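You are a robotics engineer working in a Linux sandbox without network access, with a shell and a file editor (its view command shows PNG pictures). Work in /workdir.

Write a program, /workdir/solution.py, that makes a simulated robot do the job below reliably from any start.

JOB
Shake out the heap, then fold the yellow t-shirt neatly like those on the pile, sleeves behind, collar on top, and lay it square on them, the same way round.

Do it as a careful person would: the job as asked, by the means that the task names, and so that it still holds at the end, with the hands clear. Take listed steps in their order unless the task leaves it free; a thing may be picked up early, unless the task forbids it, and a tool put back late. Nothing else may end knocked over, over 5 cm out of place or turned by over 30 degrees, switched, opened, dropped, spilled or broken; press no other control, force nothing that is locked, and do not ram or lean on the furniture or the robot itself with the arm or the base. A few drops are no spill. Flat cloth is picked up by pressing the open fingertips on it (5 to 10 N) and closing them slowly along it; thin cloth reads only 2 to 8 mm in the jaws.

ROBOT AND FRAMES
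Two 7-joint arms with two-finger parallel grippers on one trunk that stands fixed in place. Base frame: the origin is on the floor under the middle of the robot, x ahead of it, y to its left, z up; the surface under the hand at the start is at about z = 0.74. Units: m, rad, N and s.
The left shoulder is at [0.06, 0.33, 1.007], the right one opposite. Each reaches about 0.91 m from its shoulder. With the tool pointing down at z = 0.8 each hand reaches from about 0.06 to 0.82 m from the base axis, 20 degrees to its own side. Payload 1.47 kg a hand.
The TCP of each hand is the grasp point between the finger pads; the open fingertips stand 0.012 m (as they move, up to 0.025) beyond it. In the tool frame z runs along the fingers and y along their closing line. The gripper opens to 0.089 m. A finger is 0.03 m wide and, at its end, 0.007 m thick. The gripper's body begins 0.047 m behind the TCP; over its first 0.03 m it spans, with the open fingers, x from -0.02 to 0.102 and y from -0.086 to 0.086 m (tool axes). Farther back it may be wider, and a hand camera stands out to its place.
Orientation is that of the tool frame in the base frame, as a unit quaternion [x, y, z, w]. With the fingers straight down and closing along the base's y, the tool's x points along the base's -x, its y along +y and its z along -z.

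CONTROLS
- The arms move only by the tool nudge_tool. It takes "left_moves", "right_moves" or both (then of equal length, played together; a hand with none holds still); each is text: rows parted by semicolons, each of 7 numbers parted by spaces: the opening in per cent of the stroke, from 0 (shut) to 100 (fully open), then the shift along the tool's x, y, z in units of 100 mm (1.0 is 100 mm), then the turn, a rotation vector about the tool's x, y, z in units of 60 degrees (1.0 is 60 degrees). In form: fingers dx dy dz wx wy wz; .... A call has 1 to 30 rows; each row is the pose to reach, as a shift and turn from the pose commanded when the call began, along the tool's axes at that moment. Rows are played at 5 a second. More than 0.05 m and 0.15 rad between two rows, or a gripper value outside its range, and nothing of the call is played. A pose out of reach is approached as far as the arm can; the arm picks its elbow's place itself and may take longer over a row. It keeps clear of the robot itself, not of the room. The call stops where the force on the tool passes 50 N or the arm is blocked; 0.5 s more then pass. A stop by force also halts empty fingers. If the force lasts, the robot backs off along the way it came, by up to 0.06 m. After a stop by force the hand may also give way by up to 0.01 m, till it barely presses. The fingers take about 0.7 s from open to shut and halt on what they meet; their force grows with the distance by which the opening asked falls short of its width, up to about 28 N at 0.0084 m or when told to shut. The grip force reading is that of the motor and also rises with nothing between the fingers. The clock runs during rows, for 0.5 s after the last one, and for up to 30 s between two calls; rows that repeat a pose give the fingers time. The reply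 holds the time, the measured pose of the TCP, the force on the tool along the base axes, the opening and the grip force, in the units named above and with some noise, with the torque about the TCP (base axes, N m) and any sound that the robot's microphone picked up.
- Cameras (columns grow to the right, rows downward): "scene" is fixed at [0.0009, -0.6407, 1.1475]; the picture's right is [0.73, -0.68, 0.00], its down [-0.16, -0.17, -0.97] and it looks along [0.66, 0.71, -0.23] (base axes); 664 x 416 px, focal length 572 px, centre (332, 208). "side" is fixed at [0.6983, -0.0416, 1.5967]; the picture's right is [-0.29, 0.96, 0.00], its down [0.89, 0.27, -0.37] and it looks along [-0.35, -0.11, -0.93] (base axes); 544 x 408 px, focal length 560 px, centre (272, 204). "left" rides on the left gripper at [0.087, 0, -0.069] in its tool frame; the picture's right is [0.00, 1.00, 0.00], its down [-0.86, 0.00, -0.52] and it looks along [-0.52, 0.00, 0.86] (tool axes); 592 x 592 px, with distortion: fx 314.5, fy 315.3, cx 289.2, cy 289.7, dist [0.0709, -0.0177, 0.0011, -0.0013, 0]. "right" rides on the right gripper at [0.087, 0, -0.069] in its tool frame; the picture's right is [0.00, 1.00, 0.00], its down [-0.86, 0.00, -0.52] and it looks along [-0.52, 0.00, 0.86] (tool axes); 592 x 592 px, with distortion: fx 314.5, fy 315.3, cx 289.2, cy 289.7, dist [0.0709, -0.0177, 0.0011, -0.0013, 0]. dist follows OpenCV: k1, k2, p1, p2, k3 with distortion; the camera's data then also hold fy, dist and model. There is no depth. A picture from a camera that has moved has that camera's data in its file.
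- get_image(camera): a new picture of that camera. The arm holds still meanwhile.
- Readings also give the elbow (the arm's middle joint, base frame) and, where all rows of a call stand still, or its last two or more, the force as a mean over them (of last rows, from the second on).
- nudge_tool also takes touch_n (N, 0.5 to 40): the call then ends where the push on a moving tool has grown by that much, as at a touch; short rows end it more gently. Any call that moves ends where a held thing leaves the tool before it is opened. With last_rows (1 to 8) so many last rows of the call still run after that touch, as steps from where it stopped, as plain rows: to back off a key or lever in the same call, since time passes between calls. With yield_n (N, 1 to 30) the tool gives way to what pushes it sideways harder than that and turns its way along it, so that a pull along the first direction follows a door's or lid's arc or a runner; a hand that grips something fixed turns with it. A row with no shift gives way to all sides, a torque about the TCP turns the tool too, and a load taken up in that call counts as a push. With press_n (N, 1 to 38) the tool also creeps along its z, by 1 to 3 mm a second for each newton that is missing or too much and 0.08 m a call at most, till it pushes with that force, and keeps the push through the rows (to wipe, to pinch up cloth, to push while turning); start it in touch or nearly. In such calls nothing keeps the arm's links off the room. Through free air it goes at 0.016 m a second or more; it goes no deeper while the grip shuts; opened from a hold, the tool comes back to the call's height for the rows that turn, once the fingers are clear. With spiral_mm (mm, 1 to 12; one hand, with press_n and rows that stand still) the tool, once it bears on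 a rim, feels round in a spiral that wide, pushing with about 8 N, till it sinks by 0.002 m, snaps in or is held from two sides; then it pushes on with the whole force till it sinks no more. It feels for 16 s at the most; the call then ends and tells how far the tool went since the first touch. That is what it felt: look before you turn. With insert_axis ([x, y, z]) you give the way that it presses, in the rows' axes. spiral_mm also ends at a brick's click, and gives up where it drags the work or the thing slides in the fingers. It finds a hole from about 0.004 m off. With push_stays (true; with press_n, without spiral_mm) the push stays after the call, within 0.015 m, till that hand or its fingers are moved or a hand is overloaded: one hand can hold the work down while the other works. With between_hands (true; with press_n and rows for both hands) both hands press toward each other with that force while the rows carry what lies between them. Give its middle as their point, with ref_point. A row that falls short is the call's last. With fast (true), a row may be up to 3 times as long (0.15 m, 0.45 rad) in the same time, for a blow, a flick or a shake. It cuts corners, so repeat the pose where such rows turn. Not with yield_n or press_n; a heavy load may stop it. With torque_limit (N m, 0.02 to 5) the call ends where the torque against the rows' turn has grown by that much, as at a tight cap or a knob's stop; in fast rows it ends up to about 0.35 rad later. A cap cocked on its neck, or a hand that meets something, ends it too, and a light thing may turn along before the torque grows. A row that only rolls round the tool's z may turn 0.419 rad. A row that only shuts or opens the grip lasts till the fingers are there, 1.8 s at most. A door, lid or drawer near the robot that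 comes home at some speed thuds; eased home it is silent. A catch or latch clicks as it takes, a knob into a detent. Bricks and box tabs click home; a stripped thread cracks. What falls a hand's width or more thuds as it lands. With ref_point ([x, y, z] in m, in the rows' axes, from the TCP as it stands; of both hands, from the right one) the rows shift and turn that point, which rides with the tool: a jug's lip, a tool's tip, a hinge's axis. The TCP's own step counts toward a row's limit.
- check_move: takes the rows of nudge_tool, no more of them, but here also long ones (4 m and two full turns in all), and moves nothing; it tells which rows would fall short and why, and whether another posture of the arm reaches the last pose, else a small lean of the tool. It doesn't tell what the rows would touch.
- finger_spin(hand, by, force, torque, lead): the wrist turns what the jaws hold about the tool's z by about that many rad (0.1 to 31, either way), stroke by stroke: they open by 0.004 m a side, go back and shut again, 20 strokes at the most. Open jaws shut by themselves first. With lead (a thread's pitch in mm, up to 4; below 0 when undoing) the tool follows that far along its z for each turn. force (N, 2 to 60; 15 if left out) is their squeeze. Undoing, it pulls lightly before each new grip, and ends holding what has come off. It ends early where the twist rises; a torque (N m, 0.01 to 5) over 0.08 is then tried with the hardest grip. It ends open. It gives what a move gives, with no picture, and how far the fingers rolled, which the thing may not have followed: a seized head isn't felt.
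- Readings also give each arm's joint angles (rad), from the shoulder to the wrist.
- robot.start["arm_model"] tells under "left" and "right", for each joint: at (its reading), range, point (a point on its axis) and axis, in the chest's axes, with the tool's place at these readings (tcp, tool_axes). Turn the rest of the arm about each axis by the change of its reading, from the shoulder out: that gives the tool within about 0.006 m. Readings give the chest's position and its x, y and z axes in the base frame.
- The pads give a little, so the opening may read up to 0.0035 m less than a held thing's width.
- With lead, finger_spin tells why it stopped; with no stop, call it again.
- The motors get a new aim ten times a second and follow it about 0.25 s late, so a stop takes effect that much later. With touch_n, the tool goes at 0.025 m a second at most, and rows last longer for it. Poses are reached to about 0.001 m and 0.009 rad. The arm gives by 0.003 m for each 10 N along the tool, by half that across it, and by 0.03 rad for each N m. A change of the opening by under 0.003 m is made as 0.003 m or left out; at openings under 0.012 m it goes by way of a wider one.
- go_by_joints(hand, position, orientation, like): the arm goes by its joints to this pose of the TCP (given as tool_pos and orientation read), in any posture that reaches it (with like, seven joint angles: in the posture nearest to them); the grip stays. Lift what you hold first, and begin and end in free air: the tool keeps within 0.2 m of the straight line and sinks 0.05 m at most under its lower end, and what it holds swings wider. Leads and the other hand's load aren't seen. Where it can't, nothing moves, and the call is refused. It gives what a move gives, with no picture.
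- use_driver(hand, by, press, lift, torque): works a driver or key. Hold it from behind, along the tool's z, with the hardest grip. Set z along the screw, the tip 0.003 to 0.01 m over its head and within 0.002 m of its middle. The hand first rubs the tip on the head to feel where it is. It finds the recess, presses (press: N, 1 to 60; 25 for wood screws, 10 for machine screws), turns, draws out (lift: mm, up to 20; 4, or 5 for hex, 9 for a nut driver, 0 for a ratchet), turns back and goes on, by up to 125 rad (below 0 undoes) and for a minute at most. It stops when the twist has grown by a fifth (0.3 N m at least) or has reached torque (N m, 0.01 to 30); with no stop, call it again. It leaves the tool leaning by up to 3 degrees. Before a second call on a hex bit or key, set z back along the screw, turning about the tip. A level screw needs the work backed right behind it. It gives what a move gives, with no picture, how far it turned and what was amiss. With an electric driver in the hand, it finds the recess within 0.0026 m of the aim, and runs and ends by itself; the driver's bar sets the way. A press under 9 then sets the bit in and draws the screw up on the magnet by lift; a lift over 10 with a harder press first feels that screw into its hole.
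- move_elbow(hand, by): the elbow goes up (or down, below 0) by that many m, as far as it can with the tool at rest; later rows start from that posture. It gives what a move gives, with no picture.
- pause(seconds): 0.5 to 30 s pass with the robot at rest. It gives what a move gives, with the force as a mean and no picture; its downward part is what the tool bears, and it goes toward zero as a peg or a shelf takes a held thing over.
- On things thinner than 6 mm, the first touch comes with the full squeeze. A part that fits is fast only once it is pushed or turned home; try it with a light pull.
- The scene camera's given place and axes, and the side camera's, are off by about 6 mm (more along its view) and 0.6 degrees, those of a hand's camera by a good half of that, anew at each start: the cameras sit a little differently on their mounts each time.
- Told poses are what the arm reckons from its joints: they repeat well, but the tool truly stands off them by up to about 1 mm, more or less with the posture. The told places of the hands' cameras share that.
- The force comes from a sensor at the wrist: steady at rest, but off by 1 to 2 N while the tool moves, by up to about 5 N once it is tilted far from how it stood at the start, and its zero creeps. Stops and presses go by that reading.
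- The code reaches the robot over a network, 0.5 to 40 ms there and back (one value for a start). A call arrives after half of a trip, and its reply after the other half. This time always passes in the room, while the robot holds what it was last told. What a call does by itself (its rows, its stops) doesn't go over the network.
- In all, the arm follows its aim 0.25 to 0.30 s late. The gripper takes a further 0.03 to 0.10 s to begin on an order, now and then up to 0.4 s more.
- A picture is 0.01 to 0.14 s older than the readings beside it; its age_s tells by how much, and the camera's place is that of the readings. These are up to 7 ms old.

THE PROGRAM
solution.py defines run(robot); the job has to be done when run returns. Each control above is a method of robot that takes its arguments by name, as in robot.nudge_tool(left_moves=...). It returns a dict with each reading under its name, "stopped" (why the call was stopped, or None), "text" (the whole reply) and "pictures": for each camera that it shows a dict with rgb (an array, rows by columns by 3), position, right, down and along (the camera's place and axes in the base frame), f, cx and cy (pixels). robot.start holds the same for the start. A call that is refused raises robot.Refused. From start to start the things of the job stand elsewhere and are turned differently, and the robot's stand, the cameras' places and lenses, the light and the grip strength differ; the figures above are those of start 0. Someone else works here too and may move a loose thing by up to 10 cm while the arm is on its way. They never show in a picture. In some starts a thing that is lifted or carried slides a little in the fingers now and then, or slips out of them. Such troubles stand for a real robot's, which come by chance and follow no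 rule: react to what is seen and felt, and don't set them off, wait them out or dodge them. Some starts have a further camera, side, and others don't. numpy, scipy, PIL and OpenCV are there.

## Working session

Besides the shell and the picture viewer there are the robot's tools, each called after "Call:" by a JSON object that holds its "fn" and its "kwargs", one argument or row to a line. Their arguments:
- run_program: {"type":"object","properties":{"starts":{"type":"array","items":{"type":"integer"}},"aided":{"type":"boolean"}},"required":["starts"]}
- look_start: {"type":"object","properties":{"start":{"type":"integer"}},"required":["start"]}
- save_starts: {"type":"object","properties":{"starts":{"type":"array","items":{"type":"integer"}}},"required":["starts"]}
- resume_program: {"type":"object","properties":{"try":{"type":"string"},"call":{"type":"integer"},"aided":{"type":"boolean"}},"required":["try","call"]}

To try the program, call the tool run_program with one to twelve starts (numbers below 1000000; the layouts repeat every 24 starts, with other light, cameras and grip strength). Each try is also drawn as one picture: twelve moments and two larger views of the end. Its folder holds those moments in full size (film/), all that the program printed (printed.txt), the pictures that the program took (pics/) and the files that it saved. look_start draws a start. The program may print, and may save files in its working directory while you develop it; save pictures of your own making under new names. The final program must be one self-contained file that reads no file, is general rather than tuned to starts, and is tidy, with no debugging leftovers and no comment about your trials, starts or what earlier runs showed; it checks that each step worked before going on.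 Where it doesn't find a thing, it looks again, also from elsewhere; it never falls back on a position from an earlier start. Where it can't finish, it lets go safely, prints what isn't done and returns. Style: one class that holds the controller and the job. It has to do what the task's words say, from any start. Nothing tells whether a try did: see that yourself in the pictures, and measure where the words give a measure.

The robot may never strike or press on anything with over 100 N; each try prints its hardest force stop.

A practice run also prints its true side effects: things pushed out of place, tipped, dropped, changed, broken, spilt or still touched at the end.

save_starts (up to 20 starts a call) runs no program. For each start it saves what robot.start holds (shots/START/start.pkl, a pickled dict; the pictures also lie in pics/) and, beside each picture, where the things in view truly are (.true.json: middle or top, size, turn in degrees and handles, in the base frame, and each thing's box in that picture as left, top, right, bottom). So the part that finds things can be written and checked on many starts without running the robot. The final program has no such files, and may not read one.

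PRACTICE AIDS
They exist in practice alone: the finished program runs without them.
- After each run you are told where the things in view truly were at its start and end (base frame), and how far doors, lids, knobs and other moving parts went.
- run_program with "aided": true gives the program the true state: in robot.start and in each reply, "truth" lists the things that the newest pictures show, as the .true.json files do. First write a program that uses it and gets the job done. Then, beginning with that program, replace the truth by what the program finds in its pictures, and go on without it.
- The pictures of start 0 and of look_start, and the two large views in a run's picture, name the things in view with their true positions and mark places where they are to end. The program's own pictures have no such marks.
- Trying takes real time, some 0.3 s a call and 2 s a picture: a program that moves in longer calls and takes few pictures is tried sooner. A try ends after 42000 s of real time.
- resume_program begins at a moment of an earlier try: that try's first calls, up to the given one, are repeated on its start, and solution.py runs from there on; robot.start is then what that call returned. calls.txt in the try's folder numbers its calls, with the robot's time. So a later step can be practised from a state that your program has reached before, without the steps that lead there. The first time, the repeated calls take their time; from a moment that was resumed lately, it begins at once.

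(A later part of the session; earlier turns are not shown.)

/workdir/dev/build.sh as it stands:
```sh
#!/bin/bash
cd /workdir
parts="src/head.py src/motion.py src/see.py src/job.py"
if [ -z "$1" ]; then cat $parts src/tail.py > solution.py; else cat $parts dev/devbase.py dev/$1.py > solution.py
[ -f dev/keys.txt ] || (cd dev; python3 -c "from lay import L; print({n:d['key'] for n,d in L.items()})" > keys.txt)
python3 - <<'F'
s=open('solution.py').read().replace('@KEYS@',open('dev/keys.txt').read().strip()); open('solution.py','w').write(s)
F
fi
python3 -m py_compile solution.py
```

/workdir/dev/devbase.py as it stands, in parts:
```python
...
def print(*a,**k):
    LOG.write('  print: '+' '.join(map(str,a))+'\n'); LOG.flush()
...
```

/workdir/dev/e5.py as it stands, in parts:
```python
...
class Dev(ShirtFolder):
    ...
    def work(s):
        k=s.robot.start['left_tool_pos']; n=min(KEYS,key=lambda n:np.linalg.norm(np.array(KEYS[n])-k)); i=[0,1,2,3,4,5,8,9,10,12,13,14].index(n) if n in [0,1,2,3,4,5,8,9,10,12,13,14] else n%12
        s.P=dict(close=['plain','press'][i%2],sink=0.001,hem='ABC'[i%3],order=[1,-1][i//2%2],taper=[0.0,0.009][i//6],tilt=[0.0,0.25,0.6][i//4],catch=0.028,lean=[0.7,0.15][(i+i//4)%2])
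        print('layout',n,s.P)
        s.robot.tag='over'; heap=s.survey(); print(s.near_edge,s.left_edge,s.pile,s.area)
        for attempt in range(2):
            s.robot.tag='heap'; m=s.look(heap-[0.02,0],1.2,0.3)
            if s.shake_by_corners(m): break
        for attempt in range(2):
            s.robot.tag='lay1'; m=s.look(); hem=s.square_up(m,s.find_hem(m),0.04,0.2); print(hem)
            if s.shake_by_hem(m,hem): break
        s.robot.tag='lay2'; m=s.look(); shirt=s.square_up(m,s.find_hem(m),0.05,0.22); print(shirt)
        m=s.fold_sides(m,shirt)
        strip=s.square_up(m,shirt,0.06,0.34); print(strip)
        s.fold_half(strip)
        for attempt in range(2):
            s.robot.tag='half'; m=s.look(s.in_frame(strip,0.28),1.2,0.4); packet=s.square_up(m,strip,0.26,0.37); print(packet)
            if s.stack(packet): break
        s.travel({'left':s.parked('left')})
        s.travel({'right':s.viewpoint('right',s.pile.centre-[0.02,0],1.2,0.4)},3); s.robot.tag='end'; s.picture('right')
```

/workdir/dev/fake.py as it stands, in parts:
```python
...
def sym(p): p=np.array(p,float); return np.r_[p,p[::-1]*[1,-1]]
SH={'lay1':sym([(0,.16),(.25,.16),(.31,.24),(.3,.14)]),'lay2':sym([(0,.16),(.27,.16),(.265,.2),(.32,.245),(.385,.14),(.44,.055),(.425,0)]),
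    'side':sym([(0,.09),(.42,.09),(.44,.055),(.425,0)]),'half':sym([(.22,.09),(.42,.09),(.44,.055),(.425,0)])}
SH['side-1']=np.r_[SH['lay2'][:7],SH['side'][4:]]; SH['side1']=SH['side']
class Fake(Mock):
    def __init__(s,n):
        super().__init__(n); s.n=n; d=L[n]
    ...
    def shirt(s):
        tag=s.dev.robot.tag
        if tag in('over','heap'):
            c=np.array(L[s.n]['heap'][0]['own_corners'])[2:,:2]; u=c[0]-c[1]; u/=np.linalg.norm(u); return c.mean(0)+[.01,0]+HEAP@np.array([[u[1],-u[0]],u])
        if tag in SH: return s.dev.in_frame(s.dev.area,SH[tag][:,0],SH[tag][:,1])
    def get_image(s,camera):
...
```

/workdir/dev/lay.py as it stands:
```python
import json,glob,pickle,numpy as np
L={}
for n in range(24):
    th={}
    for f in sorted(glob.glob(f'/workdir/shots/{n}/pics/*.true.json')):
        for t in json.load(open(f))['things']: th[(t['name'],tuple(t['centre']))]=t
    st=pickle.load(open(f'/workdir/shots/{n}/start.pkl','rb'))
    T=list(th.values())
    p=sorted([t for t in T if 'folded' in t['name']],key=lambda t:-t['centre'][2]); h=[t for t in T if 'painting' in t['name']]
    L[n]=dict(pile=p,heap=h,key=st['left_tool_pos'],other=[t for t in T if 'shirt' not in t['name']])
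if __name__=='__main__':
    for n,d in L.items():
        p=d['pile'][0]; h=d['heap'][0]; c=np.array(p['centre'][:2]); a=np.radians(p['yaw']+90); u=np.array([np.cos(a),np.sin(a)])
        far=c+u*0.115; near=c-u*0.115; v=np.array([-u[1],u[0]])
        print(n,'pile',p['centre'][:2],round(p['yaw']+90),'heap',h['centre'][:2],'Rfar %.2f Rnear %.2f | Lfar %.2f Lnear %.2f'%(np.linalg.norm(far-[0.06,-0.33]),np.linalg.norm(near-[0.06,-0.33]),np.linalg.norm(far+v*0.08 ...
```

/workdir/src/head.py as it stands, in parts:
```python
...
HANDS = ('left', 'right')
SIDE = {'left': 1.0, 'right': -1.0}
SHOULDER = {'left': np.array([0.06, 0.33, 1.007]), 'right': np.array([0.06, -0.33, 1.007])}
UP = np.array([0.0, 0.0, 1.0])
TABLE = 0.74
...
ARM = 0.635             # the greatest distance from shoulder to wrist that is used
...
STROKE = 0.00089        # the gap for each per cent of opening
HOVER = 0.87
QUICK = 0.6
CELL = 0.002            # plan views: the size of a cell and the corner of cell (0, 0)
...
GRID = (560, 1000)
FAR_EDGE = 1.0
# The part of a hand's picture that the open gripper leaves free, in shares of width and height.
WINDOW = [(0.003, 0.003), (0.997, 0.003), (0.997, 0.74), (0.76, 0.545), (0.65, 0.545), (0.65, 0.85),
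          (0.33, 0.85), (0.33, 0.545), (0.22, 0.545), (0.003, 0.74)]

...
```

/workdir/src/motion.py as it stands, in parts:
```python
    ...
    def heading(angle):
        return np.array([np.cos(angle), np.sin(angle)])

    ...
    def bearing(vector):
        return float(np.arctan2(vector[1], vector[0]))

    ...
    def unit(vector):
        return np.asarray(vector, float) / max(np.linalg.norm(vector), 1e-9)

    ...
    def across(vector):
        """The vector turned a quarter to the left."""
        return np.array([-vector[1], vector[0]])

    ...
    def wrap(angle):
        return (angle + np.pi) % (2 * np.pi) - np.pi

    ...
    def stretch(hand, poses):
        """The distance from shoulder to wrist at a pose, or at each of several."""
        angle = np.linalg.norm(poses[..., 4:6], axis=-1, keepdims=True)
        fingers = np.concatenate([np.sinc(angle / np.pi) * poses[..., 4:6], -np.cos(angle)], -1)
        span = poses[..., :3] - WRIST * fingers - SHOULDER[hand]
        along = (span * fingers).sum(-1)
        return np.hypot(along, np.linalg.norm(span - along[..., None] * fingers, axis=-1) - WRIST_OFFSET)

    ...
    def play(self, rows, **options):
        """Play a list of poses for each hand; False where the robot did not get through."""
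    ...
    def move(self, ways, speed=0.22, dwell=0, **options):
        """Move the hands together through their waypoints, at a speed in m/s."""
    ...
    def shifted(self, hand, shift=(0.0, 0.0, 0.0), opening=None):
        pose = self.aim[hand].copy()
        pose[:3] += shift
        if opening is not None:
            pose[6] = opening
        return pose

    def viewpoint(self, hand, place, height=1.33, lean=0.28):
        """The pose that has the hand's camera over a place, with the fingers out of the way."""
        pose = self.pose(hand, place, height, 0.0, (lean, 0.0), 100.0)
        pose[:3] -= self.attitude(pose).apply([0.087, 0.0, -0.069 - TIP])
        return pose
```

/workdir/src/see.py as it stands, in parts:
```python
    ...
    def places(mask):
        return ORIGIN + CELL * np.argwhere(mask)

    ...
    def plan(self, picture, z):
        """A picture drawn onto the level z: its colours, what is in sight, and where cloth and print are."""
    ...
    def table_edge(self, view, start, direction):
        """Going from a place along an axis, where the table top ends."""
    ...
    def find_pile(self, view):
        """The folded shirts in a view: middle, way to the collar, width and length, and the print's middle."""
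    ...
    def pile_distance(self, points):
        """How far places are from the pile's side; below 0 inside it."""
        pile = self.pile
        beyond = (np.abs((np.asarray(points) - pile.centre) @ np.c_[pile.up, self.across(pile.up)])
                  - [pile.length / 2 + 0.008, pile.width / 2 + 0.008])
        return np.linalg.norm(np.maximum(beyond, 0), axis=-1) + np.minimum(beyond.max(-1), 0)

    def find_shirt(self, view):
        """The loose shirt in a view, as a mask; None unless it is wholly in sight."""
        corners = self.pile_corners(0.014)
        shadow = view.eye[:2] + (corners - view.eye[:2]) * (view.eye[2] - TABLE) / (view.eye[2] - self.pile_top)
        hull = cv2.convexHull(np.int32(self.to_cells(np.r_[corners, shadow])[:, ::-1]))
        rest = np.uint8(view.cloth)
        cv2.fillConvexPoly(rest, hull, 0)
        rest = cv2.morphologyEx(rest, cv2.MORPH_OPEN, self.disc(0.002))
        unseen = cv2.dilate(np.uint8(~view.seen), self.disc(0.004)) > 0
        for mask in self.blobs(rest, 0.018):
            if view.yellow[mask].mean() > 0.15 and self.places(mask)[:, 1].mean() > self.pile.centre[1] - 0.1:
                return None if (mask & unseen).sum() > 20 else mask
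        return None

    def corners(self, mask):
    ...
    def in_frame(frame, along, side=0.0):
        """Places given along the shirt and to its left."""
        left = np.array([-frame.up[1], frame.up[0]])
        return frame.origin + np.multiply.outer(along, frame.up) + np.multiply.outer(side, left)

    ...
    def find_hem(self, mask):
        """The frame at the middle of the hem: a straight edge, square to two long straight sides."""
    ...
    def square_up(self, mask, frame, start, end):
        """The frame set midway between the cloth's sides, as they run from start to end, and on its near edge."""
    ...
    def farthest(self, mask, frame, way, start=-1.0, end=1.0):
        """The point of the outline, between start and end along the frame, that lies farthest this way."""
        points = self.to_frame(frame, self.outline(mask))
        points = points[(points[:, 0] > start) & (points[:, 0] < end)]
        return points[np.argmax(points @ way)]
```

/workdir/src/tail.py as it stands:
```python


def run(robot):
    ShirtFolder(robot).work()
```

View /workdir/v/m.png

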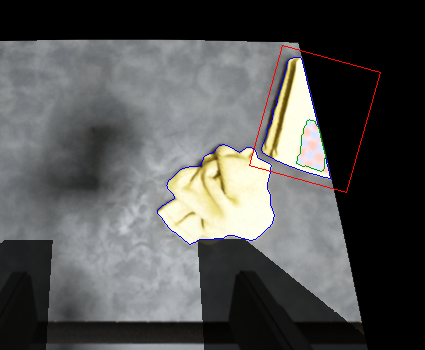

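```bash
cd /workdir; cp src/job.py dev/job_old.py; python3 - <<'E'
import re
s=open('src/see.py').read()
s=s.replace('''"""The loose shirt in a view, as a mask; None unless it is wholly in sight."""''','''"""The loose shirt in a view, as a mask, and whether all of it is in sight."""''')
s=s.replace('''                return None if (mask & unseen).sum() > 20 else mask
        return None
''','''                return mask, (mask & unseen).sum() <= 20
        return None, False
''')
s+='''
    def find_packet(self, mask, up):
        """The frame at the middle of the folded shirt's fold, given roughly the way to its collar."""
        middle, _, degrees = cv2.minAreaRect(self.places(mask).astype(np.float32))
        up = max((self.heading(np.radians(degrees + 90 * quarter)) for quarter in range(4)), key=lambda way: way @ up)
        return self.square_up(mask, SimpleNamespace(origin=np.array(middle), up=up), -0.08, 0.06)
'''
open('src/see.py','w').write(s)
E
cat > src/job.py <<'E'

    # ---- looking ----

    def picture(self, hand):
        return self.robot.get_image(camera=hand)['pictures'][hand]

    def parked(self, hand):
        """A pose out of the way of the other hand and its camera."""
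        y = SIDE[hand] * max(0.36, SIDE[hand] * self.area.origin[1] + 0.55)
        return self.pose(hand, (0.36, np.clip(y, -0.7, 0.85)), 1.08, SIDE[hand] * 0.4, opening=100.0)

    def travel(self, goals, dwell=0):
        """Rise clear of the things on the table, then go quickly to these poses."""
        ways = {}
        for hand, goal in goals.items():
            ways[hand] = [goal]
            if any(self.aim[other][2] < HOVER - 0.03 for other in goals):
                ways[hand].insert(0, self.shifted(hand, UP * max(0.0, HOVER - self.aim[hand][2])))
        return self.move(ways, QUICK, dwell)

    def survey(self):
        self.travel({hand: self.viewpoint(hand, (0.53, SIDE[hand] * 0.24), 1.33, 0.47) for hand in HANDS}, 3)
        pictures = {hand: self.picture(hand) for hand in HANDS}
        self.left_edge = self.table_edge(self.plan(pictures['left'], TABLE), np.array([0.6, 0.1]), np.array([0, 1.0]))[1]
        self.near_edge = self.table_edge(self.plan(pictures['right'], TABLE), np.array([0.45, -0.24]), np.array([-1.0, 0]))[0]
        piles = [(abs(pile.centre[1] - picture['position'][1]), pile) for picture in pictures.values()
                 for pile in self.find_pile(self.plan(picture, self.pile_top))]
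        self.pile = min(piles, key=lambda item: item[0])[1]
        self.area = self.choose_area()
        masks = [self.find_shirt(self.plan(picture, TABLE + 0.005))[0] for picture in pictures.values()]
        masks = [mask for mask in masks if mask is not None]
        return self.places(max(masks, key=np.sum)).mean(0) if masks else self.in_frame(self.area, 0.25)

    def choose_area(self):
        """Where the shirt is best spread: on the table, clear of the pile and in reach of both hands."""
        along = np.array([0.0, 0.0, 0.27, 0.27, 0.33, 0.33, 0.42, 0.42, 0.15, 0.15])
        side = np.array([0.19, -0.19, 0.22, -0.22, 0.255, -0.255, 0.14, -0.14, 0.17, -0.17])
        best, area = np.inf, None
        for x, y, angle in itertools.product(np.arange(0.03, 0.13, 0.02), np.arange(0.14, 0.42, 0.01), np.arange(-0.4, 0.41, 0.05)):
            frame = SimpleNamespace(origin=np.array([self.near_edge + x, self.left_edge - y]), up=self.heading(angle))
            rim = self.in_frame(frame, along, side)
            room = np.r_[rim[:, 0] - self.near_edge - 0.025, self.left_edge - rim[:, 1], self.pile_distance(rim) - 0.01]
            far = max(np.linalg.norm(self.in_frame(frame, 0.45, SIDE[hand] * 0.15) - SHOULDER[hand][:2]) for hand in HANDS)
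            cost = (10 * np.maximum(-room, 0).sum() + 0.6 * np.maximum(0.02 - room, 0).sum() + 0.12 * abs(angle)
                    + 0.3 * max(far - 0.72, 0) + 4 * max(far - 0.87, 0) + 0.5 * max(0.33 - frame.origin[0], 0))
            if cost < best:
                best, area = cost, frame
        return area

    def look(self, place=None, height=1.3, lean=0.52):
        """Look down with the left hand's camera until all of the shirt is in sight; the shirt as a mask."""
        place = self.in_frame(self.area, 0.1) if place is None else place
        for attempt in range(4):
            self.travel({'left': self.viewpoint('left', place, height, lean), 'right': self.parked('right')}, 3)
            self.view = self.plan(self.picture('left'), TABLE + 0.005)
            mask, whole = self.find_shirt(self.view)
            if whole:
                return mask
            place = self.survey() if mask is None else self.places(mask).mean(0)
            height, lean = min(height + 0.05 * attempt, 1.36), 0.28
        raise RuntimeError('the shirt is not in sight')

    def look_at_pile(self):
        """Measure the pile anew, from straight above."""
        for attempt in range(3):
            self.travel({'left': self.parked('left'),
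                         'right': self.viewpoint('right', self.pile.centre, 1.17 + 0.07 * attempt, 0.25)}, 3)
            piles = self.find_pile(self.plan(self.picture('right'), self.pile_top))
            if piles:
                before, self.pile = self.pile, min(piles, key=lambda pile: np.linalg.norm(pile.centre - self.pile.centre))
                if np.linalg.norm(self.pile.centre - before.centre) < 0.04:
                    return
        raise RuntimeError('the pile is not in sight')

    # ---- handling cloth ----

    def grip(self, hand, spot, out, camera=None, anchor=1.0, splay=(0.0, 0.0), roll_limit=2.1):
        """The pose that sets a hand on the cloth for a pinch, and what that pose costs.

        The jaws close along the way out over the cloth's edge and meet at the spot; with an anchor of 1 the inner
        finger stays where it is. Where the arm must lean to get there, it leans about the closing line, which is
        turned as far as that takes.
        """
        outward = self.outward(hand, spot)
        camera = outward if camera is None else camera
        for turn, extra in sorted(itertools.product(np.linspace(-1.5, 1.5, 21), np.arange(0, 0.75, 0.03)),
                                  key=lambda pair: abs(pair[0]) + 2 * pair[1]):
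            line = self.heading(self.bearing(out) + turn)
            normal = self.across(line)
            rolls = [self.wrap(self.bearing(sign * normal) - self.bearing(outward)) for sign in (1, -1)]
            yaw = max((self.bearing(outward) + roll for roll in rolls if abs(roll) < roll_limit),
                      key=lambda yaw: self.heading(yaw) @ camera)
            lean = np.clip(normal @ splay + extra * np.sign(normal @ outward), -0.75, 0.75)
            pose = self.pose(hand, spot + anchor * line * OPENING * STROKE / 2, TABLE + 0.015 * np.sin(abs(lean)),
                             yaw, lean * normal, OPENING)
            best = SimpleNamespace(pose=pose, spot=spot, line=line, anchor=anchor, cost=abs(turn) + 2 * extra)
            if self.stretch(hand, pose) <= ARM:
                return best
        best.cost = 9.0
        return best

    def grips_side_by_side(self, frame, half, out, goal):
        """Pinches for both hands close together, to be carried to the goal; at most one camera faces the other hand."""
        def roll(hand):
            return max(abs(self.bearing(end.up) + SIDE[hand] * np.pi / 2
                           - self.bearing(self.outward(hand, self.in_frame(end, 0.0, SIDE[hand] * half)))) for end in (frame, goal))
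        inward = max(HANDS, key=roll) if max(map(roll, HANDS)) > 2.2 else None
        self.splay = {hand: self.P['splay'] + 0.1 * (hand == inward) for hand in HANDS}
        grips = {}
        for hand in HANDS:
            aside = SIDE[hand] * self.across(frame.up)
            grips[hand] = self.grip(hand, frame.origin + half * aside, out, -aside if hand == inward else aside,
                                    splay=-self.splay[hand] * aside, roll_limit=2.8)
        self.facing = {hand: self.bearing(self.across(frame.up)) * 0 + SIDE[hand] * np.pi / 2 * (-1 if hand == inward else 1) for hand in HANDS}
        return grips

    def clearance(self, grip):
        """How far the fingers of a pinch stay from the pile."""
        reach = grip.pose[6] * STROKE / 2 + 0.018
        rim = [grip.pose[:2] + a * reach * grip.line + b * 0.016 * self.across(grip.line)
               for a in (-1, -0.5, 0, 0.5, 1) for b in (-1, 1)]
        return self.pile_distance(rim).min()

    def holds(self, hand):
        return 0.0012 < self.reading[hand + '_finger_gap'] < 0.016

    def pinch(self, grips, thickness=0.0):
        """Press the open fingertips on the cloth and close them slowly along it; False, with open jaws, at a miss."""
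        def raised(height):
            return {hand: grip.pose + np.r_[UP * height, 0, 0, 0, 0] for hand, grip in grips.items()}
        idle = {hand: self.parked(hand) for hand in HANDS if hand not in grips}
        if not (self.travel({**idle, **raised(HOVER - TABLE)}) and self.move(raised(0.01 + thickness))):
            return False
        self.play({hand: [self.aim[hand]] * 5 for hand in grips}, press_n=7)
        rows = {hand: [self.shifted(hand, np.r_[-grip.anchor * (OPENING - max(opening, 6)) * STROKE / 2 * grip.line, -0.001], opening)
                       for opening in [*np.linspace(OPENING, 14, 8)[1:], 0.0]] for hand, grip in grips.items()}
        if self.play(rows, touch_n=20) and all(self.holds(hand) for hand in grips):
            return True
        self.let_go(list(grips))
        return False

    def carry(self, ways, speed=0.22, dwell=0):
        """Move with the cloth, which has to stay in the jaws."""
        self.move(ways, speed, dwell)
        if not all(self.holds(hand) for hand in ways):
            raise RuntimeError('the shirt slipped out of the fingers')

    def let_go(self, hands, away=(0.0, 0.0), opening=32.0):
        self.move({hand: [self.shifted(hand, opening=opening), self.shifted(hand, np.r_[away, 0.004], opening),
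                          self.shifted(hand, np.r_[away, 0.05], opening)] for hand in hands}, 0.15)

    def pair(self, frame, half, points):
        """Waypoints for both hands, side by side along a frame: place, height and, if given, forward lean."""
        left = self.across(frame.up)
        return {hand: [self.pose(hand, self.in_frame(frame, along, SIDE[hand] * half), z, self.bearing(frame.up) + self.facing[hand],
                                 sum(lean) * frame.up - SIDE[hand] * self.splay[hand] * left)
                       for along, z, *lean in points] for hand in HANDS}

    def hold_square_to(self, up):
        """Note how the hands stand to the cloth that they hold far apart."""
        self.facing = {hand: self.aim[hand][3] - self.bearing(up) for hand in HANDS}
        self.splay = dict.fromkeys(HANDS, 0.0)

    def shake(self, half, along, z):
        self.carry(self.pair(self.area, half, [(along, z - 0.07), (along, z), (along, z - 0.07), (along, z)]), 0.65, 2)

    # ---- the job ----

    def corner_grip(self, hand, corner, line):
        options = []
        for inset, aside, turn in itertools.product((0.02, 0.03, 0.04), (0, -0.5, 0.5), (0, 0.4, -0.4, 0.8, -0.8, 1.2, -1.2, 1.57)):
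            spot = corner.place - inset * self.heading(self.bearing(corner.out) + aside)
            grip = self.grip(hand, spot, self.heading(self.bearing(line) + turn), corner.out, anchor=0.0)
            grip.cost += 40 * (inset - 0.02) + 0.5 * abs(aside) + 0.4 * abs(turn) + 300 * max(0.008 - self.clearance(grip), 0)
            options.append(grip)
            if grip.cost < 0.01:
                break
        return min(options, key=lambda grip: grip.cost)

    def shake_by_corners(self, mask):
        pair = max(itertools.combinations(self.corners(mask), 2),
                   key=lambda two: np.linalg.norm(two[0].place - two[1].place) + 0.02 * (two[0].turn + two[1].turn))
        left, right = sorted(pair, key=lambda corner: -corner.place[1])
        ahead = -self.across(self.unit(left.place - right.place))
        if not self.pinch({'left': self.corner_grip('left', left, ahead), 'right': self.corner_grip('right', right, ahead)}):
            return False
        area = self.area
        self.hold_square_to(ahead)
        self.carry({hand: [self.shifted(hand, UP * 0.1)] + way for hand, way in self.pair(area, 0.2, [(0.12, 1.15)]).items()})
        self.move(self.pair(area, 0.28, [(0.12, 1.15)]), 0.025, touch_n=2.5)
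        half = np.linalg.norm(self.aim['left'][:2] - self.aim['right'][:2]) / 2 - 0.008
        self.shake(half, 0.12, 1.15)
        self.carry(self.pair(area, half, [(0.0, 1.1), (0.0, 1.04), (0.14, 0.89), (0.26, 0.8), (0.34, 0.765)]))
        self.let_go(HANDS)
        return True

    def shake_by_hem(self, mask, hem):
        grips = {}
        for hand in HANDS:
            along, side = self.farthest(mask, hem, [-1, SIDE[hand]])
            grips[hand] = self.grip(hand, self.in_frame(hem, along + 0.018, side - SIDE[hand] * 0.017), -hem.up,
                                    SIDE[hand] * self.across(hem.up))
        if not self.pinch(grips):
            return False
        area = self.area
        half = np.linalg.norm(self.aim['left'][:2] - self.aim['right'][:2]) / 2
        self.hold_square_to(hem.up)
        self.carry(self.pair(area, half, [(0.1, 0.9), (0.25, 1.26)]))
        self.shake(half, 0.25, 1.26)
        self.carry(self.pair(area, half, [(0.46, 1.22), (0.46, 1.16), (0.29, 0.97), (0.12, 0.81), (0.05, 0.765), (0.02, 0.752)]))
        self.let_go(HANDS, -0.01 * area.up)
        return True

    def fold_over(self, spot, target):
        """With the hand that is better placed, pinch the cloth's edge at a spot and lay it over to the target."""
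        out = self.unit(spot - target)
        grips = {hand: self.grip(hand, spot, out) for hand in HANDS}

        def awkward(hand):
            distances = [np.linalg.norm(place - SHOULDER[hand][:2]) for place in (spot, target)]
            return grips[hand].cost + max(distances) + 8 * max(0.31 - distances[0], 0)
        hand = min(HANDS, key=awkward)
        if self.pinch({hand: grips[hand]}):
            start = self.aim[hand]
            span = np.linalg.norm(target - spot)
            self.move({hand: [self.pose(hand, start[:2] + share * (target - start[:2]), TABLE + 0.014 + rise * span, lean=start[4:6])
                              for share, rise in ARC]}, 0.16)
            self.let_go([hand], -0.008 * out)

    def fold_side(self, shirt, side, way, start, end, inset, line):
        """Fold what lies farthest out on one side, between start and end, over a line along the shirt."""
        for _ in range(3):
            along, reach = self.farthest(self.mask, shirt, [way, side], start, end) * [1, side]
            if reach < line + 0.025:
                return
            along, reach = along + inset[0], reach - inset[1]
            self.fold_over(self.in_frame(shirt, along, side * reach), self.in_frame(shirt, along, side * (2 * line - reach + 0.002)))
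            self.mask = self.look()

    def fold_sides(self, shirt):
        half = self.pile.width / 2
        for side in (-1, 1):
            self.robot.tag = 'hem%d' % side
            self.fold_side(shirt, side, -1.0, -0.1, 0.05, (0.018, 0.018), half - self.P['taper'])
        for side in (-1, 1):
            self.robot.tag = 'side%d' % side
            self.fold_side(shirt, side, 0.1, 0.24, 0.37, (-0.008, 0.024), half)

    def fold_half(self, strip):
        """With both hands, lay the hem onto the shoulders."""
        start, end = 0.018, 2 * (strip.length - self.pile.length) - self.P['short']
        corners = [self.farthest(self.mask, strip, [-1, SIDE[hand]], end=0.05) for hand in HANDS]
        half = max((corners[0][1] - corners[1][1]) / 2 - 0.024, 0.064)
        hem = SimpleNamespace(origin=self.in_frame(strip, start, (corners[0][1] + corners[1][1]) / 2), up=strip.up)
        goal = SimpleNamespace(origin=self.in_frame(strip, end), up=strip.up)
        if not self.pinch(self.grips_side_by_side(hem, half, -strip.up, goal), 0.004):
            return False
        span = end - start
        self.carry(self.pair(strip, half, [(start + share * span, TABLE + 0.024 + rise * span * self.P['rise']) for share, rise in ARC]), 0.16)
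        self.let_go(HANDS, 0.008 * strip.up)
        return True

    def turning_place(self):
        """Where the packet's fold is to lie once it is turned: clear of the pile and in reach of both hands."""
        best, place = np.inf, None
        for along, side, turn in itertools.product(np.arange(0.24, 0.37, 0.02), np.arange(-0.16, 0.17, 0.02), np.arange(-0.4, 0.41, 0.1)):
            up = self.heading(self.bearing(self.area.up) + turn)
            frame = SimpleNamespace(origin=self.in_frame(self.area, along, side), up=up)
            centre = self.in_frame(frame, -0.115)
            room = np.array([centre[0] - self.near_edge, self.left_edge - centre[1], self.pile_distance(centre)]) - 0.17
            far = max(np.linalg.norm(self.in_frame(frame, 0.0, SIDE[hand] * 0.065) - SHOULDER[hand][:2]) for hand in HANDS)
            cost = (10 * np.maximum(-room, 0).sum() + 2 * max(far - 0.7, 0) + 0.3 * abs(side) + 0.3 * abs(along - 0.34)
                    + 0.03 * abs(self.wrap(self.bearing(up) - self.bearing(self.pile.up))) + 0.06 * abs(turn))
            if cost < best:
                best, place = cost, frame
        return place

    def spin(self, packet, goal):
        """Turn the packet on the table under the open fingertips of one hand."""
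        start, end = self.in_frame(packet, packet.length / 2), self.in_frame(goal, -packet.length / 2)
        hand = min(HANDS, key=lambda hand: max(abs(np.linalg.norm(place - SHOULDER[hand][:2]) - 0.5) for place in (start, end)))
        turn = self.wrap(self.bearing(-goal.up) - self.bearing(packet.up))
        middle = np.mean([self.bearing(self.outward(hand, place)) for place in (start, end)])
        base = self.bearing(packet.up) + self.P['phase']
        yaw = min((base + half * np.pi for half in range(-2, 3)), key=lambda yaw: abs(yaw + turn / 2 - middle))
        other = HANDS[hand == 'left']
        self.travel({hand: self.pose(hand, start, HOVER, yaw, opening=100.0), other: self.parked(other)})
        self.move({hand: self.pose(hand, start, TABLE + 0.03)})
        self.play({hand: [self.aim[hand]] * 10}, press_n=self.P['press'])
        z = self.aim[hand][2]
        self.move({hand: self.pose(hand, end, z, yaw + turn)}, 0.05, press_n=self.P['press'])
        self.move({hand: self.shifted(hand, UP * 0.06)}, 0.12)

    def tow(self, packet, goal):
        """Pinch the middle of the packet's fold and tow it round on the table."""
        spot, end = self.in_frame(packet, 0.02), self.in_frame(goal, -0.02)
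        hand = min(HANDS, key=lambda hand: max(abs(np.linalg.norm(place - SHOULDER[hand][:2]) - 0.5) for place in (spot, end)))
        turn = self.wrap(self.bearing(-goal.up) - self.bearing(packet.up))
        turn = turn if turn * SIDE[hand] > 0 else turn + SIDE[hand] * 2 * np.pi
        grip = self.grip(hand, spot, -packet.up, -np.sign(turn) * self.across(packet.up), roll_limit=2.8)
        if not self.pinch({hand: grip}, 0.008):
            return
        yaw, arm = self.aim[hand][3], 0.15
        first, last = spot + arm * packet.up, end - arm * goal.up
        way = [self.pose(hand, first + (last - first) * np.sin(min(share * 2, 1) * np.pi / 2)
                         - arm * self.heading(self.bearing(packet.up) + share * turn), TABLE + self.P['tow_z'], yaw + share * turn)
               for share in np.linspace(0, 1, 25)]
        self.carry({hand: way}, 0.15)
        self.let_go([hand], 0.008 * goal.up)

    def stack(self, packet):
        """Take the packet by its fold with both hands and lay it on the pile, turning it over."""
        pile, top = self.pile, self.pile_top
        half = max(packet.half - 0.026, 0.064)
        fold = SimpleNamespace(origin=self.in_frame(packet, 0.02), up=-packet.up)
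        goal = SimpleNamespace(origin=pile.centre - pile.length / 2 * pile.up, up=pile.up)
        if not self.pinch(self.grips_side_by_side(fold, half, fold.up, goal), 0.008):
            return False
        drop = packet.length - 0.015
        self.carry(self.pair(fold, half, [(-0.02, 0.79), (-0.08, 0.9), (-0.14, top + drop + 0.06)]), 0.18)
        self.carry(self.pair(goal, half, [(pile.length - 0.01, top + drop + 0.04)]), 0.2, 3)
        self.hook()
        lean = self.P['lean']
        self.carry(self.pair(goal, half, [(pile.length - 0.01, top + drop), (0.15, top + 0.15, 0.4 * lean), (0.065, top + 0.065, 0.8 * lean),
                                          (0.025, top + 0.03, lean), (0.016, top + 0.014, lean)]), 0.12)
        self.let_go(HANDS, -(0.008 + 0.025 * np.sin(lean)) * pile.up, 30.0)
        return True
E
python3 - <<'E'
s=open('/workdir/src/head.py').read()
s=s.replace("HOVER = 0.87\n","OPENING = 45.0          # per cent, at the beginning of a pinch\nHOVER = 0.87\n")
s=s.replace("FAR_EDGE = 1.0\n","FAR_EDGE = 1.0\n# The path of a fold: the share of the way and the height as a share of its length.\nARC = ((0.08, 0.08), (0.28, 0.23), (0.5, 0.28), (0.75, 0.19), (0.93, 0.05), (1.0, 0.0))\n")
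open('/workdir/src/head.py','w').write(s)
s=open('/workdir/src/job.py').read()
s=s.replace("self.bearing(self.across(frame.up)) * 0 + ","")
open('/workdir/src/job.py','w').write(s)
s=open('/workdir/dev/fake.py').read()
s=s.replace("SH['side-1']=np.r_[SH['lay2'][:7],SH['side'][4:]]; SH['side1']=SH['side']","""SH['side1']=SH['side']
HF=sym([(0,.09),(.2,.12),(.27,.15),(.265,.2),(.32,.235),(.385,.14),(.44,.055),(.425,0)])
SH['hem-1']=np.r_[SH['lay2'][:7],HF[8:]]; SH['hem1']=HF; SH['side-1']=np.r_[HF[:8],SH['side'][4:]]""")
s=s.replace("        if tag in SH:","        if tag in ('turned','pile'): return s.dev.in_frame(s.dev.goal,.22-SH['half'][:,0],SH['half'][:,1])\n        if tag in SH:")
open('/workdir/dev/fake.py','w').write(s)
E
cat > dev/e6.py <<'E'
KEYS=@KEYS@
ORDER=[0,1,2,3,4,5,8,9,10,12,13,14]
class Dev(ShirtFolder):
    def hook(s):
        s.robot.tag='hang'; s.robot.get_image(camera='scene')
    def work(s):
        k=s.robot.start['left_tool_pos']; n=min(KEYS,key=lambda n:np.linalg.norm(np.array(KEYS[n])-k)); i=ORDER.index(n) if n in ORDER else n%12
        s.P=dict(splay=0.15,taper=0.004,short=0.045,rise=[1.0,1.25][i%2],turn=['spin','spin','tow'][i%3],press=[3,6][i%2],phase=[0,np.pi/2][i//6],tow_z=[0.012,0.03][i%2],lean=[0.0,0.3,0.6][i//2%3])
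        print('layout',n,s.P)
        s.robot.tag='over'; heap=s.survey(); print(s.near_edge,s.left_edge,s.pile,s.area)
        for attempt in range(3):
            s.robot.tag='heap'; m=s.look(heap-[0.02,0],1.2,0.3)
            if s.shake_by_corners(m): break
        for attempt in range(3):
            s.robot.tag='lay1'; m=s.look(); hem=s.square_up(m,s.find_hem(m),0.04,0.2); print(hem)
            if s.shake_by_hem(m,hem): break
        s.robot.tag='lay2'; s.mask=m=s.look(); shirt=s.square_up(m,s.find_hem(m),0.05,0.22); print(shirt)
        s.fold_sides(shirt)
        for attempt in range(3):
            strip=s.square_up(s.mask,shirt,0.03,0.37); print(strip)
            if s.fold_half(strip): break
            s.mask=s.look()
        s.robot.tag='half'; m=s.look(s.in_frame(strip,0.28),1.2,0.4); packet=s.find_packet(m,strip.up); print(packet)
        s.goal=goal=s.turning_place(); print('goal',goal)
        getattr(s,s.P['turn'])(packet,goal)
        for attempt in range(3):
            s.robot.tag='turned'; m=s.look(s.in_frame(goal,-0.1),1.2,0.3); packet=s.find_packet(m,-goal.up); print(packet)
            s.robot.tag='pile'; s.look_at_pile(); print(s.pile)
            if s.stack(packet): break
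        s.travel({'left':s.parked('left'),'right':s.viewpoint('right',s.pile.centre,1.17,0.25)},3); s.robot.tag='end'; s.picture('right')
        s.travel({'right':s.viewpoint('right',s.pile.centre-[0.2,0],0.98,1.1)},3); s.robot.tag='low'; s.picture('right')
E
dev/build.sh e6; cd dev; OMP_NUM_THREADS=1 timeout 560 python3 fake.py 0 1 2 3 4 5 8 9 10 12 13 14
```

```text
0 t=146 calls=76 clear=0.021 [] area (array([0.33, 0.06]), 0)
1 t=142 calls=74 clear=0.022 [] area (array([0.31, 0.24]), 0)
2 t=151 calls=78 clear=0.022 [] area (array([0.32, 0.46]), -23)
3 t=143 calls=74 clear=0.021 [] area (array([0.33, 0.23]), 0)
4 t=141 calls=76 clear=0.019 [73, 74, 75] area (array([0.32, 0.18]), 0)
[87 138.1|3]   >> right hand out of reach, short by: row 1 e=0.029 q=[ 0.62 -0.24 -0.42  3.16  0.1  -0.46  1.62] p=[ 0.375 -0.261  0.82 ]
[90 141.4|3]   >> right hand out of reach, short by: row 2 e=0.062 q=[ 0.   -1.23  1.11  3.16 -1.15 -0.12  2.26] p=[ 0.327 -0.188  0.871]
5 t=145 calls=76 clear=0.021 [] area (array([0.31, 0.22]), -11)
8 t=146 calls=75 clear=0.016 [71] area (array([0.35, 0.54]), -20)
9 t=144 calls=75 clear=0.021 [] area (array([0.32, 0.1 ]), 0)
[89 143.6|3]   >> right hand out of reach, short by: row 2 e=0.029 q=[-0.35  0.5   0.55  3.16  0.24 -1.65 -0.15] p=[ 0.381 -0.308  0.871]
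10 t=147 calls=76 clear=0.023 [] area (array([0.32, 0.45]), -11)
12 t=146 calls=75 clear=0.021 [] area (array([ 0.33, -0.05]), 0)
13 t=146 calls=75 clear=0.020 [73] area (array([0.36, 0.03]), 0)
14 t=147 calls=76 clear=0.019 [73, 74] area (array([0.33, 0.18]), 0)
```

```bash
cd /workdir; python3 - <<'E'
s=open('src/job.py').read()
s=s.replace("        lean = self.P['lean']\n","""        nearest = min(np.linalg.norm(self.in_frame(goal, 0.0, SIDE[hand] * half) - SHOULDER[hand][:2]) for hand in HANDS)
        lean = np.clip(0.2 + 1.8 * (nearest - 0.42), 0.0, self.P['lean'])
""")
open('src/job.py','w').write(s)
s=open('dev/e6.py').read()
s=s[:s.index("        s.travel({'right':s.viewpoint('right',s.pile.centre-[0.2,0]")]+"        s.travel({'right':s.parked('right')}); s.robot.get_image(camera='scene')\n"
open('dev/e6.py','w').write(s)
E
cat > dev/e7.py <<'E'
class Dev(ShirtFolder):
    def work(s):
        s.P=dict(splay=0.15)
        s.robot.tag='over'; heap=s.survey(); a=s.area; F=SimpleNamespace; dz=np.r_[0,0,0.16,0,0,0,0]
        up=lambda ways:{h:[p+dz for p in w] for h,w in ways.items()}
        for splay in (0.15,0.05):
            s.P=dict(splay=splay); print('splay',splay)
            g=s.grips_side_by_side(F(origin=s.in_frame(a,0.018),up=a.up),0.064,-a.up,F(origin=s.in_frame(a,0.4),up=a.up)); print(s.facing)
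            s.travel({h:g[h].pose+dz for h in HANDS})
            s.move(up(s.pair(a,0.064,[(0.2,0.8),(0.4,0.74)])))
            f=s.turning_place(); pile=s.pile; goal=F(origin=pile.centre-pile.length/2*pile.up,up=pile.up)
            s.travel({h:s.parked(h) for h in HANDS})
            g=s.grips_side_by_side(f,0.064,f.up,goal); print(s.facing)
            s.travel({h:g[h].pose+dz for h in HANDS})
            s.move(s.pair(f,0.064,[(-0.14,1.05)]))
            s.move(s.pair(goal,0.064,[(0.21,1.03)]))
            s.move(s.pair(goal,0.064,[(0.15,0.93),(0.02,0.85,0.2)]))
            s.move({h:s.shifted(h,UP*0.1) for h in HANDS})
            s.travel({h:s.parked(h) for h in HANDS})
E
dev/build.sh e7
```

```text
(no output)
```

Call:
{"fn": "run_program", "kwargs": {
  "starts": [0,4,8,12]
}}

```text
start 0: the program ran to its end; ended at 50 s after 22 calls; force stops 0; side effects: none; picture: runs/011_start0/film.png
truly, at the start (base frame, m): yellow painting t-shirt middle [0.581, -0.052, 0.772], its own corners (two of the hem, then the upper outer ends) [[0.66, -0.063, 0.741], [0.587, -0.057, 0.741], [0.551, 0.054, 0.741], [0.621, -0.138, 0.741]], the middle of its top edge [0.503, -0.015, 0.745], 21% lying open; folded yellow t-shirt middle [0.646, -0.321, 0.771], turned -99.0 degrees; folded yellow t-shirt middle [0.656, -0.324, 0.75], turned -101.0 degrees; white wavy ring middle [0.59, -0.567, 0.745], turned -38.0 degrees; white wavy ring middle [0.71, -0.567, 0.745], turned -83.0 degrees; orange wavy ring middle [0.59, -0.692, 0.745], turned -97.0 degrees
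truly, at the end (base frame, m): yellow painting t-shirt middle [0.581, -0.052, 0.772], its own corners (two of the hem, then the upper outer ends) [[0.66, -0.063, 0.741], [0.587, -0.057, 0.741], [0.551, 0.054, 0.741], [0.621, -0.138, 0.741]], the middle of its top edge [0.503, -0.015, 0.745], 21% lying open

start 4: the program ran to its end; ended at 49 s after 22 calls; force stops 0; side effects: none; picture: runs/011_start4/film.png
truly, at the start (base frame, m): yellow painting t-shirt middle [0.56, 0.101, 0.772], its own corners (two of the hem, then the upper outer ends) [[0.639, 0.108, 0.741], [0.567, 0.097, 0.741], [0.508, 0.198, 0.741], [0.618, 0.026, 0.741]], the middle of its top edge [0.476, 0.121, 0.745], 21% lying open; folded yellow t-shirt middle [0.505, -0.189, 0.771], turned -89.0 degrees; folded yellow t-shirt middle [0.515, -0.185, 0.75], turned -92.0 degrees; white wavy ring middle [0.54, -0.417, 0.745], turned -38.0 degrees
truly, at the end (base frame, m): yellow painting t-shirt middle [0.56, 0.101, 0.772], its own corners (two of the hem, then the upper outer ends) [[0.639, 0.108, 0.741], [0.567, 0.097, 0.741], [0.508, 0.198, 0.741], [0.618, 0.026, 0.741]], the middle of its top edge [0.476, 0.121, 0.745], 21% lying open; folded yellow t-shirt middle [0.505, -0.189, 0.771], turned -89.0 degrees; white wavy ring middle [0.54, -0.417, 0.745], turned -38.0 degrees; folded yellow t-shirt middle [0.515, -0.185, 0.75], turned -92.0 degrees

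start 8: the program ran to its end; ended at 56 s after 22 calls; force stops 0; side effects: none; picture: runs/011_start8/film.png
truly, at the start (base frame, m): yellow painting t-shirt middle [0.565, 0.36, 0.772], its own corners (two of the hem, then the upper outer ends) [[0.643, 0.376, 0.741], [0.572, 0.357, 0.741], [0.502, 0.45, 0.741], [0.631, 0.291, 0.741]], the middle of its top edge [0.479, 0.37, 0.745], 20% lying open; folded yellow t-shirt middle [0.538, 0.064, 0.771], turned -69.0 degrees; folded yellow t-shirt middle [0.546, 0.073, 0.75], turned -72.0 degrees; white wavy ring middle [0.59, -0.167, 0.745], turned -38.0 degrees
truly, at the end (base frame, m): yellow painting t-shirt middle [0.565, 0.36, 0.772], its own corners (two of the hem, then the upper outer ends) [[0.643, 0.376, 0.741], [0.572, 0.357, 0.741], [0.502, 0.45, 0.741], [0.631, 0.291, 0.741]], the middle of its top edge [0.479, 0.37, 0.745], 20% lying open; orange wavy ring middle [0.59, -0.292, 0.745], turned -97.0 degrees

start 12: the program ran to its end; ended at 53 s after 22 calls; force stops 0; side effects: none; picture: runs/011_start12/film.png
truly, at the start (base frame, m): yellow painting t-shirt middle [0.63, -0.202, 0.772], its own corners (two of the hem, then the upper outer ends) [[0.706, -0.224, 0.741], [0.635, -0.207, 0.741], [0.617, -0.092, 0.741], [0.656, -0.293, 0.741]], the middle of its top edge [0.559, -0.152, 0.745], 20% lying open; folded yellow t-shirt middle [0.642, -0.446, 0.771], turned -73.0 degrees; folded yellow t-shirt middle [0.651, -0.435, 0.75], turned -75.0 degrees; white wavy ring middle [0.59, -0.667, 0.745], turned -38.0 degrees; white wavy ring middle [0.71, -0.667, 0.745], turned -83.0 degrees
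truly, at the end (base frame, m): yellow painting t-shirt middle [0.63, -0.202, 0.772], its own corners (two of the hem, then the upper outer ends) [[0.706, -0.224, 0.741], [0.635, -0.207, 0.741], [0.617, -0.092, 0.741], [0.656, -0.293, 0.741]], the middle of its top edge [0.559, -0.152, 0.745], 20% lying open
```

```bash
cd /workdir; for n in 0 4 8 12; do echo == $n; grep -h ">>\|print" runs/011_start$n/log.txt | cut -c1-250; done; grep nudge runs/011_start12/log.txt | sed -n '3,9p' | cut -c1-230;  grep nudge runs/011_start8/log.txt | sed -n '3,9p' | cut -c1-230
```

```text
== 0
  print: splay 0.15
  print: {'left': 1.5707963267948966, 'right': 1.5707963267948966}
  print: {'left': -1.5707963267948966, 'right': -1.5707963267948966}
  print: splay 0.05
  print: {'left': 1.5707963267948966, 'right': 1.5707963267948966}
  print: {'left': -1.5707963267948966, 'right': -1.5707963267948966}
== 4
  print: splay 0.15
  print: {'left': 1.5707963267948966, 'right': 1.5707963267948966}
  print: {'left': -1.5707963267948966, 'right': -1.5707963267948966}
  print: splay 0.05
  print: {'left': 1.5707963267948966, 'right': 1.5707963267948966}
  print: {'left': -1.5707963267948966, 'right': -1.5707963267948966}
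== 8
  print: splay 0.15
  print: {'left': 1.5707963267948966, 'right': 1.5707963267948966}
  print: {'left': 1.5707963267948966, 'right': 1.5707963267948966}
  print: splay 0.05
  print: {'left': 1.5707963267948966, 'right': 1.5707963267948966}
  print: {'left': 1.5707963267948966, 'right': 1.5707963267948966}
== 12
  print: splay 0.15
  print: {'left': -1.5707963267948966, 'right': -1.5707963267948966}
  print: {'left': -1.5707963267948966, 'right': -1.5707963267948966}
  print: splay 0.05
  print: {'left': -1.5707963267948966, 'right': -1.5707963267948966}
  print: {'left': -1.5707963267948966, 'right': -1.5707963267948966}
[5 6.9|15]   . nudge 5 {'fast': True} L[0.326 0.030 0.928] F[-0.3, 0.0, 0.1] g0.0400/0 q(0.6 -0.3 0.1 2.5 0.3 0.8 -1.0) R[0.326 -0.108 0.926] F[-0.3, 0.1, 0.0] g0.0396/0 q(-0.5 -0.9 1.0 2.5 0.9 1.3 1.5)
[6 10.4|22]   . nudge 10  L[0.726 0.032 0.922] F[-0.3, 0.2, -0.4] g0.0400/0 q(0.3 0.9 0.0 0.8 0.2 1.2 -1.3) R[0.729 -0.108 0.923] F[0.1, 0.3, -0.1] g0.0396/0 q(-2.5 -1.1 2.2 0.8 1.0 1.6 1.6)
[7 13.3|27]   . nudge 6 {'fast': True} L[0.362 0.510 1.104] F[-0.1, -0.1, 0.3] g0.0888/0 q(-0.0 -0.5 -0.4 2.0 -0.2 1.5 0.0) R[0.359 -0.589 1.105] F[-0.2, 0.1, -0.1] g0.0888/0 q(-1.5 -0.4 0.6 1.9 0.2 1.5 -0.5)
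[8 16.0|31]   . nudge 6 {'fast': True} L[0.687 0.031 0.928] F[-0.1, -0.2, 0.2] g0.0400/0 q(0.4 0.8 -0.0 1.1 0.2 1.2 -1.3) R[0.687 -0.108 0.928] F[-0.1, 0.1, 0.0] g0.0404/0 q(-2.3 -1.0 2.1 1.1 1.0 1.5 1.5)
[9 18.4|34]   . nudge 5  L[0.527 0.031 1.072] F[-0.3, -0.1, 0.4] g0.0400/0 q(0.5 0.2 0.0 1.6 0.2 1.3 -1.1) R[0.528 -0.106 1.075] F[-0.3, 0.3, 0.0] g0.0404/0 q(-1.5 -0.5 1.6 1.6 0.6 1.5 1.6)
[10 21.3|39]   . nudge 10  L[0.683 -0.308 1.040] F[0.5, 0.1, 0.1] g0.0400/0 q(0.8 1.1 0.1 0.8 0.4 0.0 -0.9) R[0.747 -0.472 1.055] F[-0.3, 0.4, 0.1] g0.0404/0 q(-3.0 -0.9 2.1 0.8 0.9 1.5 0.8)
[11 24.4|43]   . nudge 7  L[0.523 -0.390 0.868] F[0.0, 0.1, 0.0] g0.0400/0 q(1.2 1.2 -0.4 0.8 0.3 0.4 -0.3) R[0.569 -0.530 0.874] F[-0.1, 0.5, -0.2] g0.0404/0 q(-2.6 -0.8 1.9 1.8 1.1 1.3 0.2)
[5 9.0|18]   . nudge 7 {'fast': True} L[0.371 0.609 0.928] F[0.2, -0.2, 0.0] g0.0396/0 q(-0.8 -0.0 0.1 2.2 0.1 1.1 0.4) R[0.321 0.472 0.934] F[-0.2, -0.2, 0.0] g0.0396/0 q(1.1 1.1 0.4 0.9 -0.6 0.6 0.3)
[6 11.8|23]   . nudge 10  L[0.746 0.469 0.925] F[0.4, 0.1, -0.2] g0.0396/0 q(-0.4 0.9 0.3 0.8 -0.1 1.4 1.0) R[0.674 0.314 0.917] F[0.0, -0.4, 0.3] g0.0396/0 q(0.6 1.3 0.4 0.7 -0.6 0.1 -0.2)
[7 15.5|29]   . nudge 7 {'fast': True} L[0.364 0.849 1.105] F[0.1, -0.2, 0.1] g0.0888/0 q(-1.1 0.5 0.2 0.9 -0.1 1.7 -0.6) R[0.360 -0.359 1.105] F[0.1, 0.3, 0.4] g0.0888/0 q(-2.1 0.8 2.5 2.1 -0.5 1.7 0.9)
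[8 18.4|33]   . nudge 6 {'fast': True} L[0.580 0.364 0.927] F[0.3, -0.2, 0.1] g0.0403/0 q(-0.6 0.3 0.5 1.8 -0.0 1.1 1.1) R[0.533 0.234 0.928] F[-0.1, 0.0, 0.2] g0.0403/0 q(-2.0 -0.9 2.5 0.9 0.7 1.2 -0.6)
[9 20.8|38]   . nudge 5  L[0.430 0.417 1.073] F[0.4, -0.3, -0.1] g0.0403/0 q(-0.7 -0.3 0.4 2.0 0.2 1.5 0.8) R[0.382 0.287 1.073] F[-0.4, -0.1, 0.3] g0.0403/0 q(-1.7 -0.8 2.4 0.8 0.6 1.4 -0.3)
[10 23.9|43]   . nudge 9  L[0.609 0.168 1.056] F[0.4, 0.0, -0.2] g0.0403/0 q(-0.4 0.3 0.8 1.5 -0.1 1.3 2.3) R[0.654 0.035 1.052] F[-0.1, 0.0, 0.1] g0.0403/0 q(-2.4 -0.8 2.5 0.8 0.7 1.5 -1.6)
[11 26.9|48]   . nudge 7  L[0.426 0.098 0.874] F[0.3, 0.1, -0.1] g0.0403/0 q(-0.3 -0.2 0.9 2.5 0.1 0.5 2.4) R[0.475 -0.030 0.873] F[-0.2, 0.0, 0.2] g0.0403/0 q(-1.9 -0.2 2.4 2.2 0.6 0.6 -1.8)
```

```bash
cd /workdir; sed -i 's/splay=0.15,taper/splay=0.1,taper/' dev/e6.py; dev/build.sh e6
```

```text
(no output)
```

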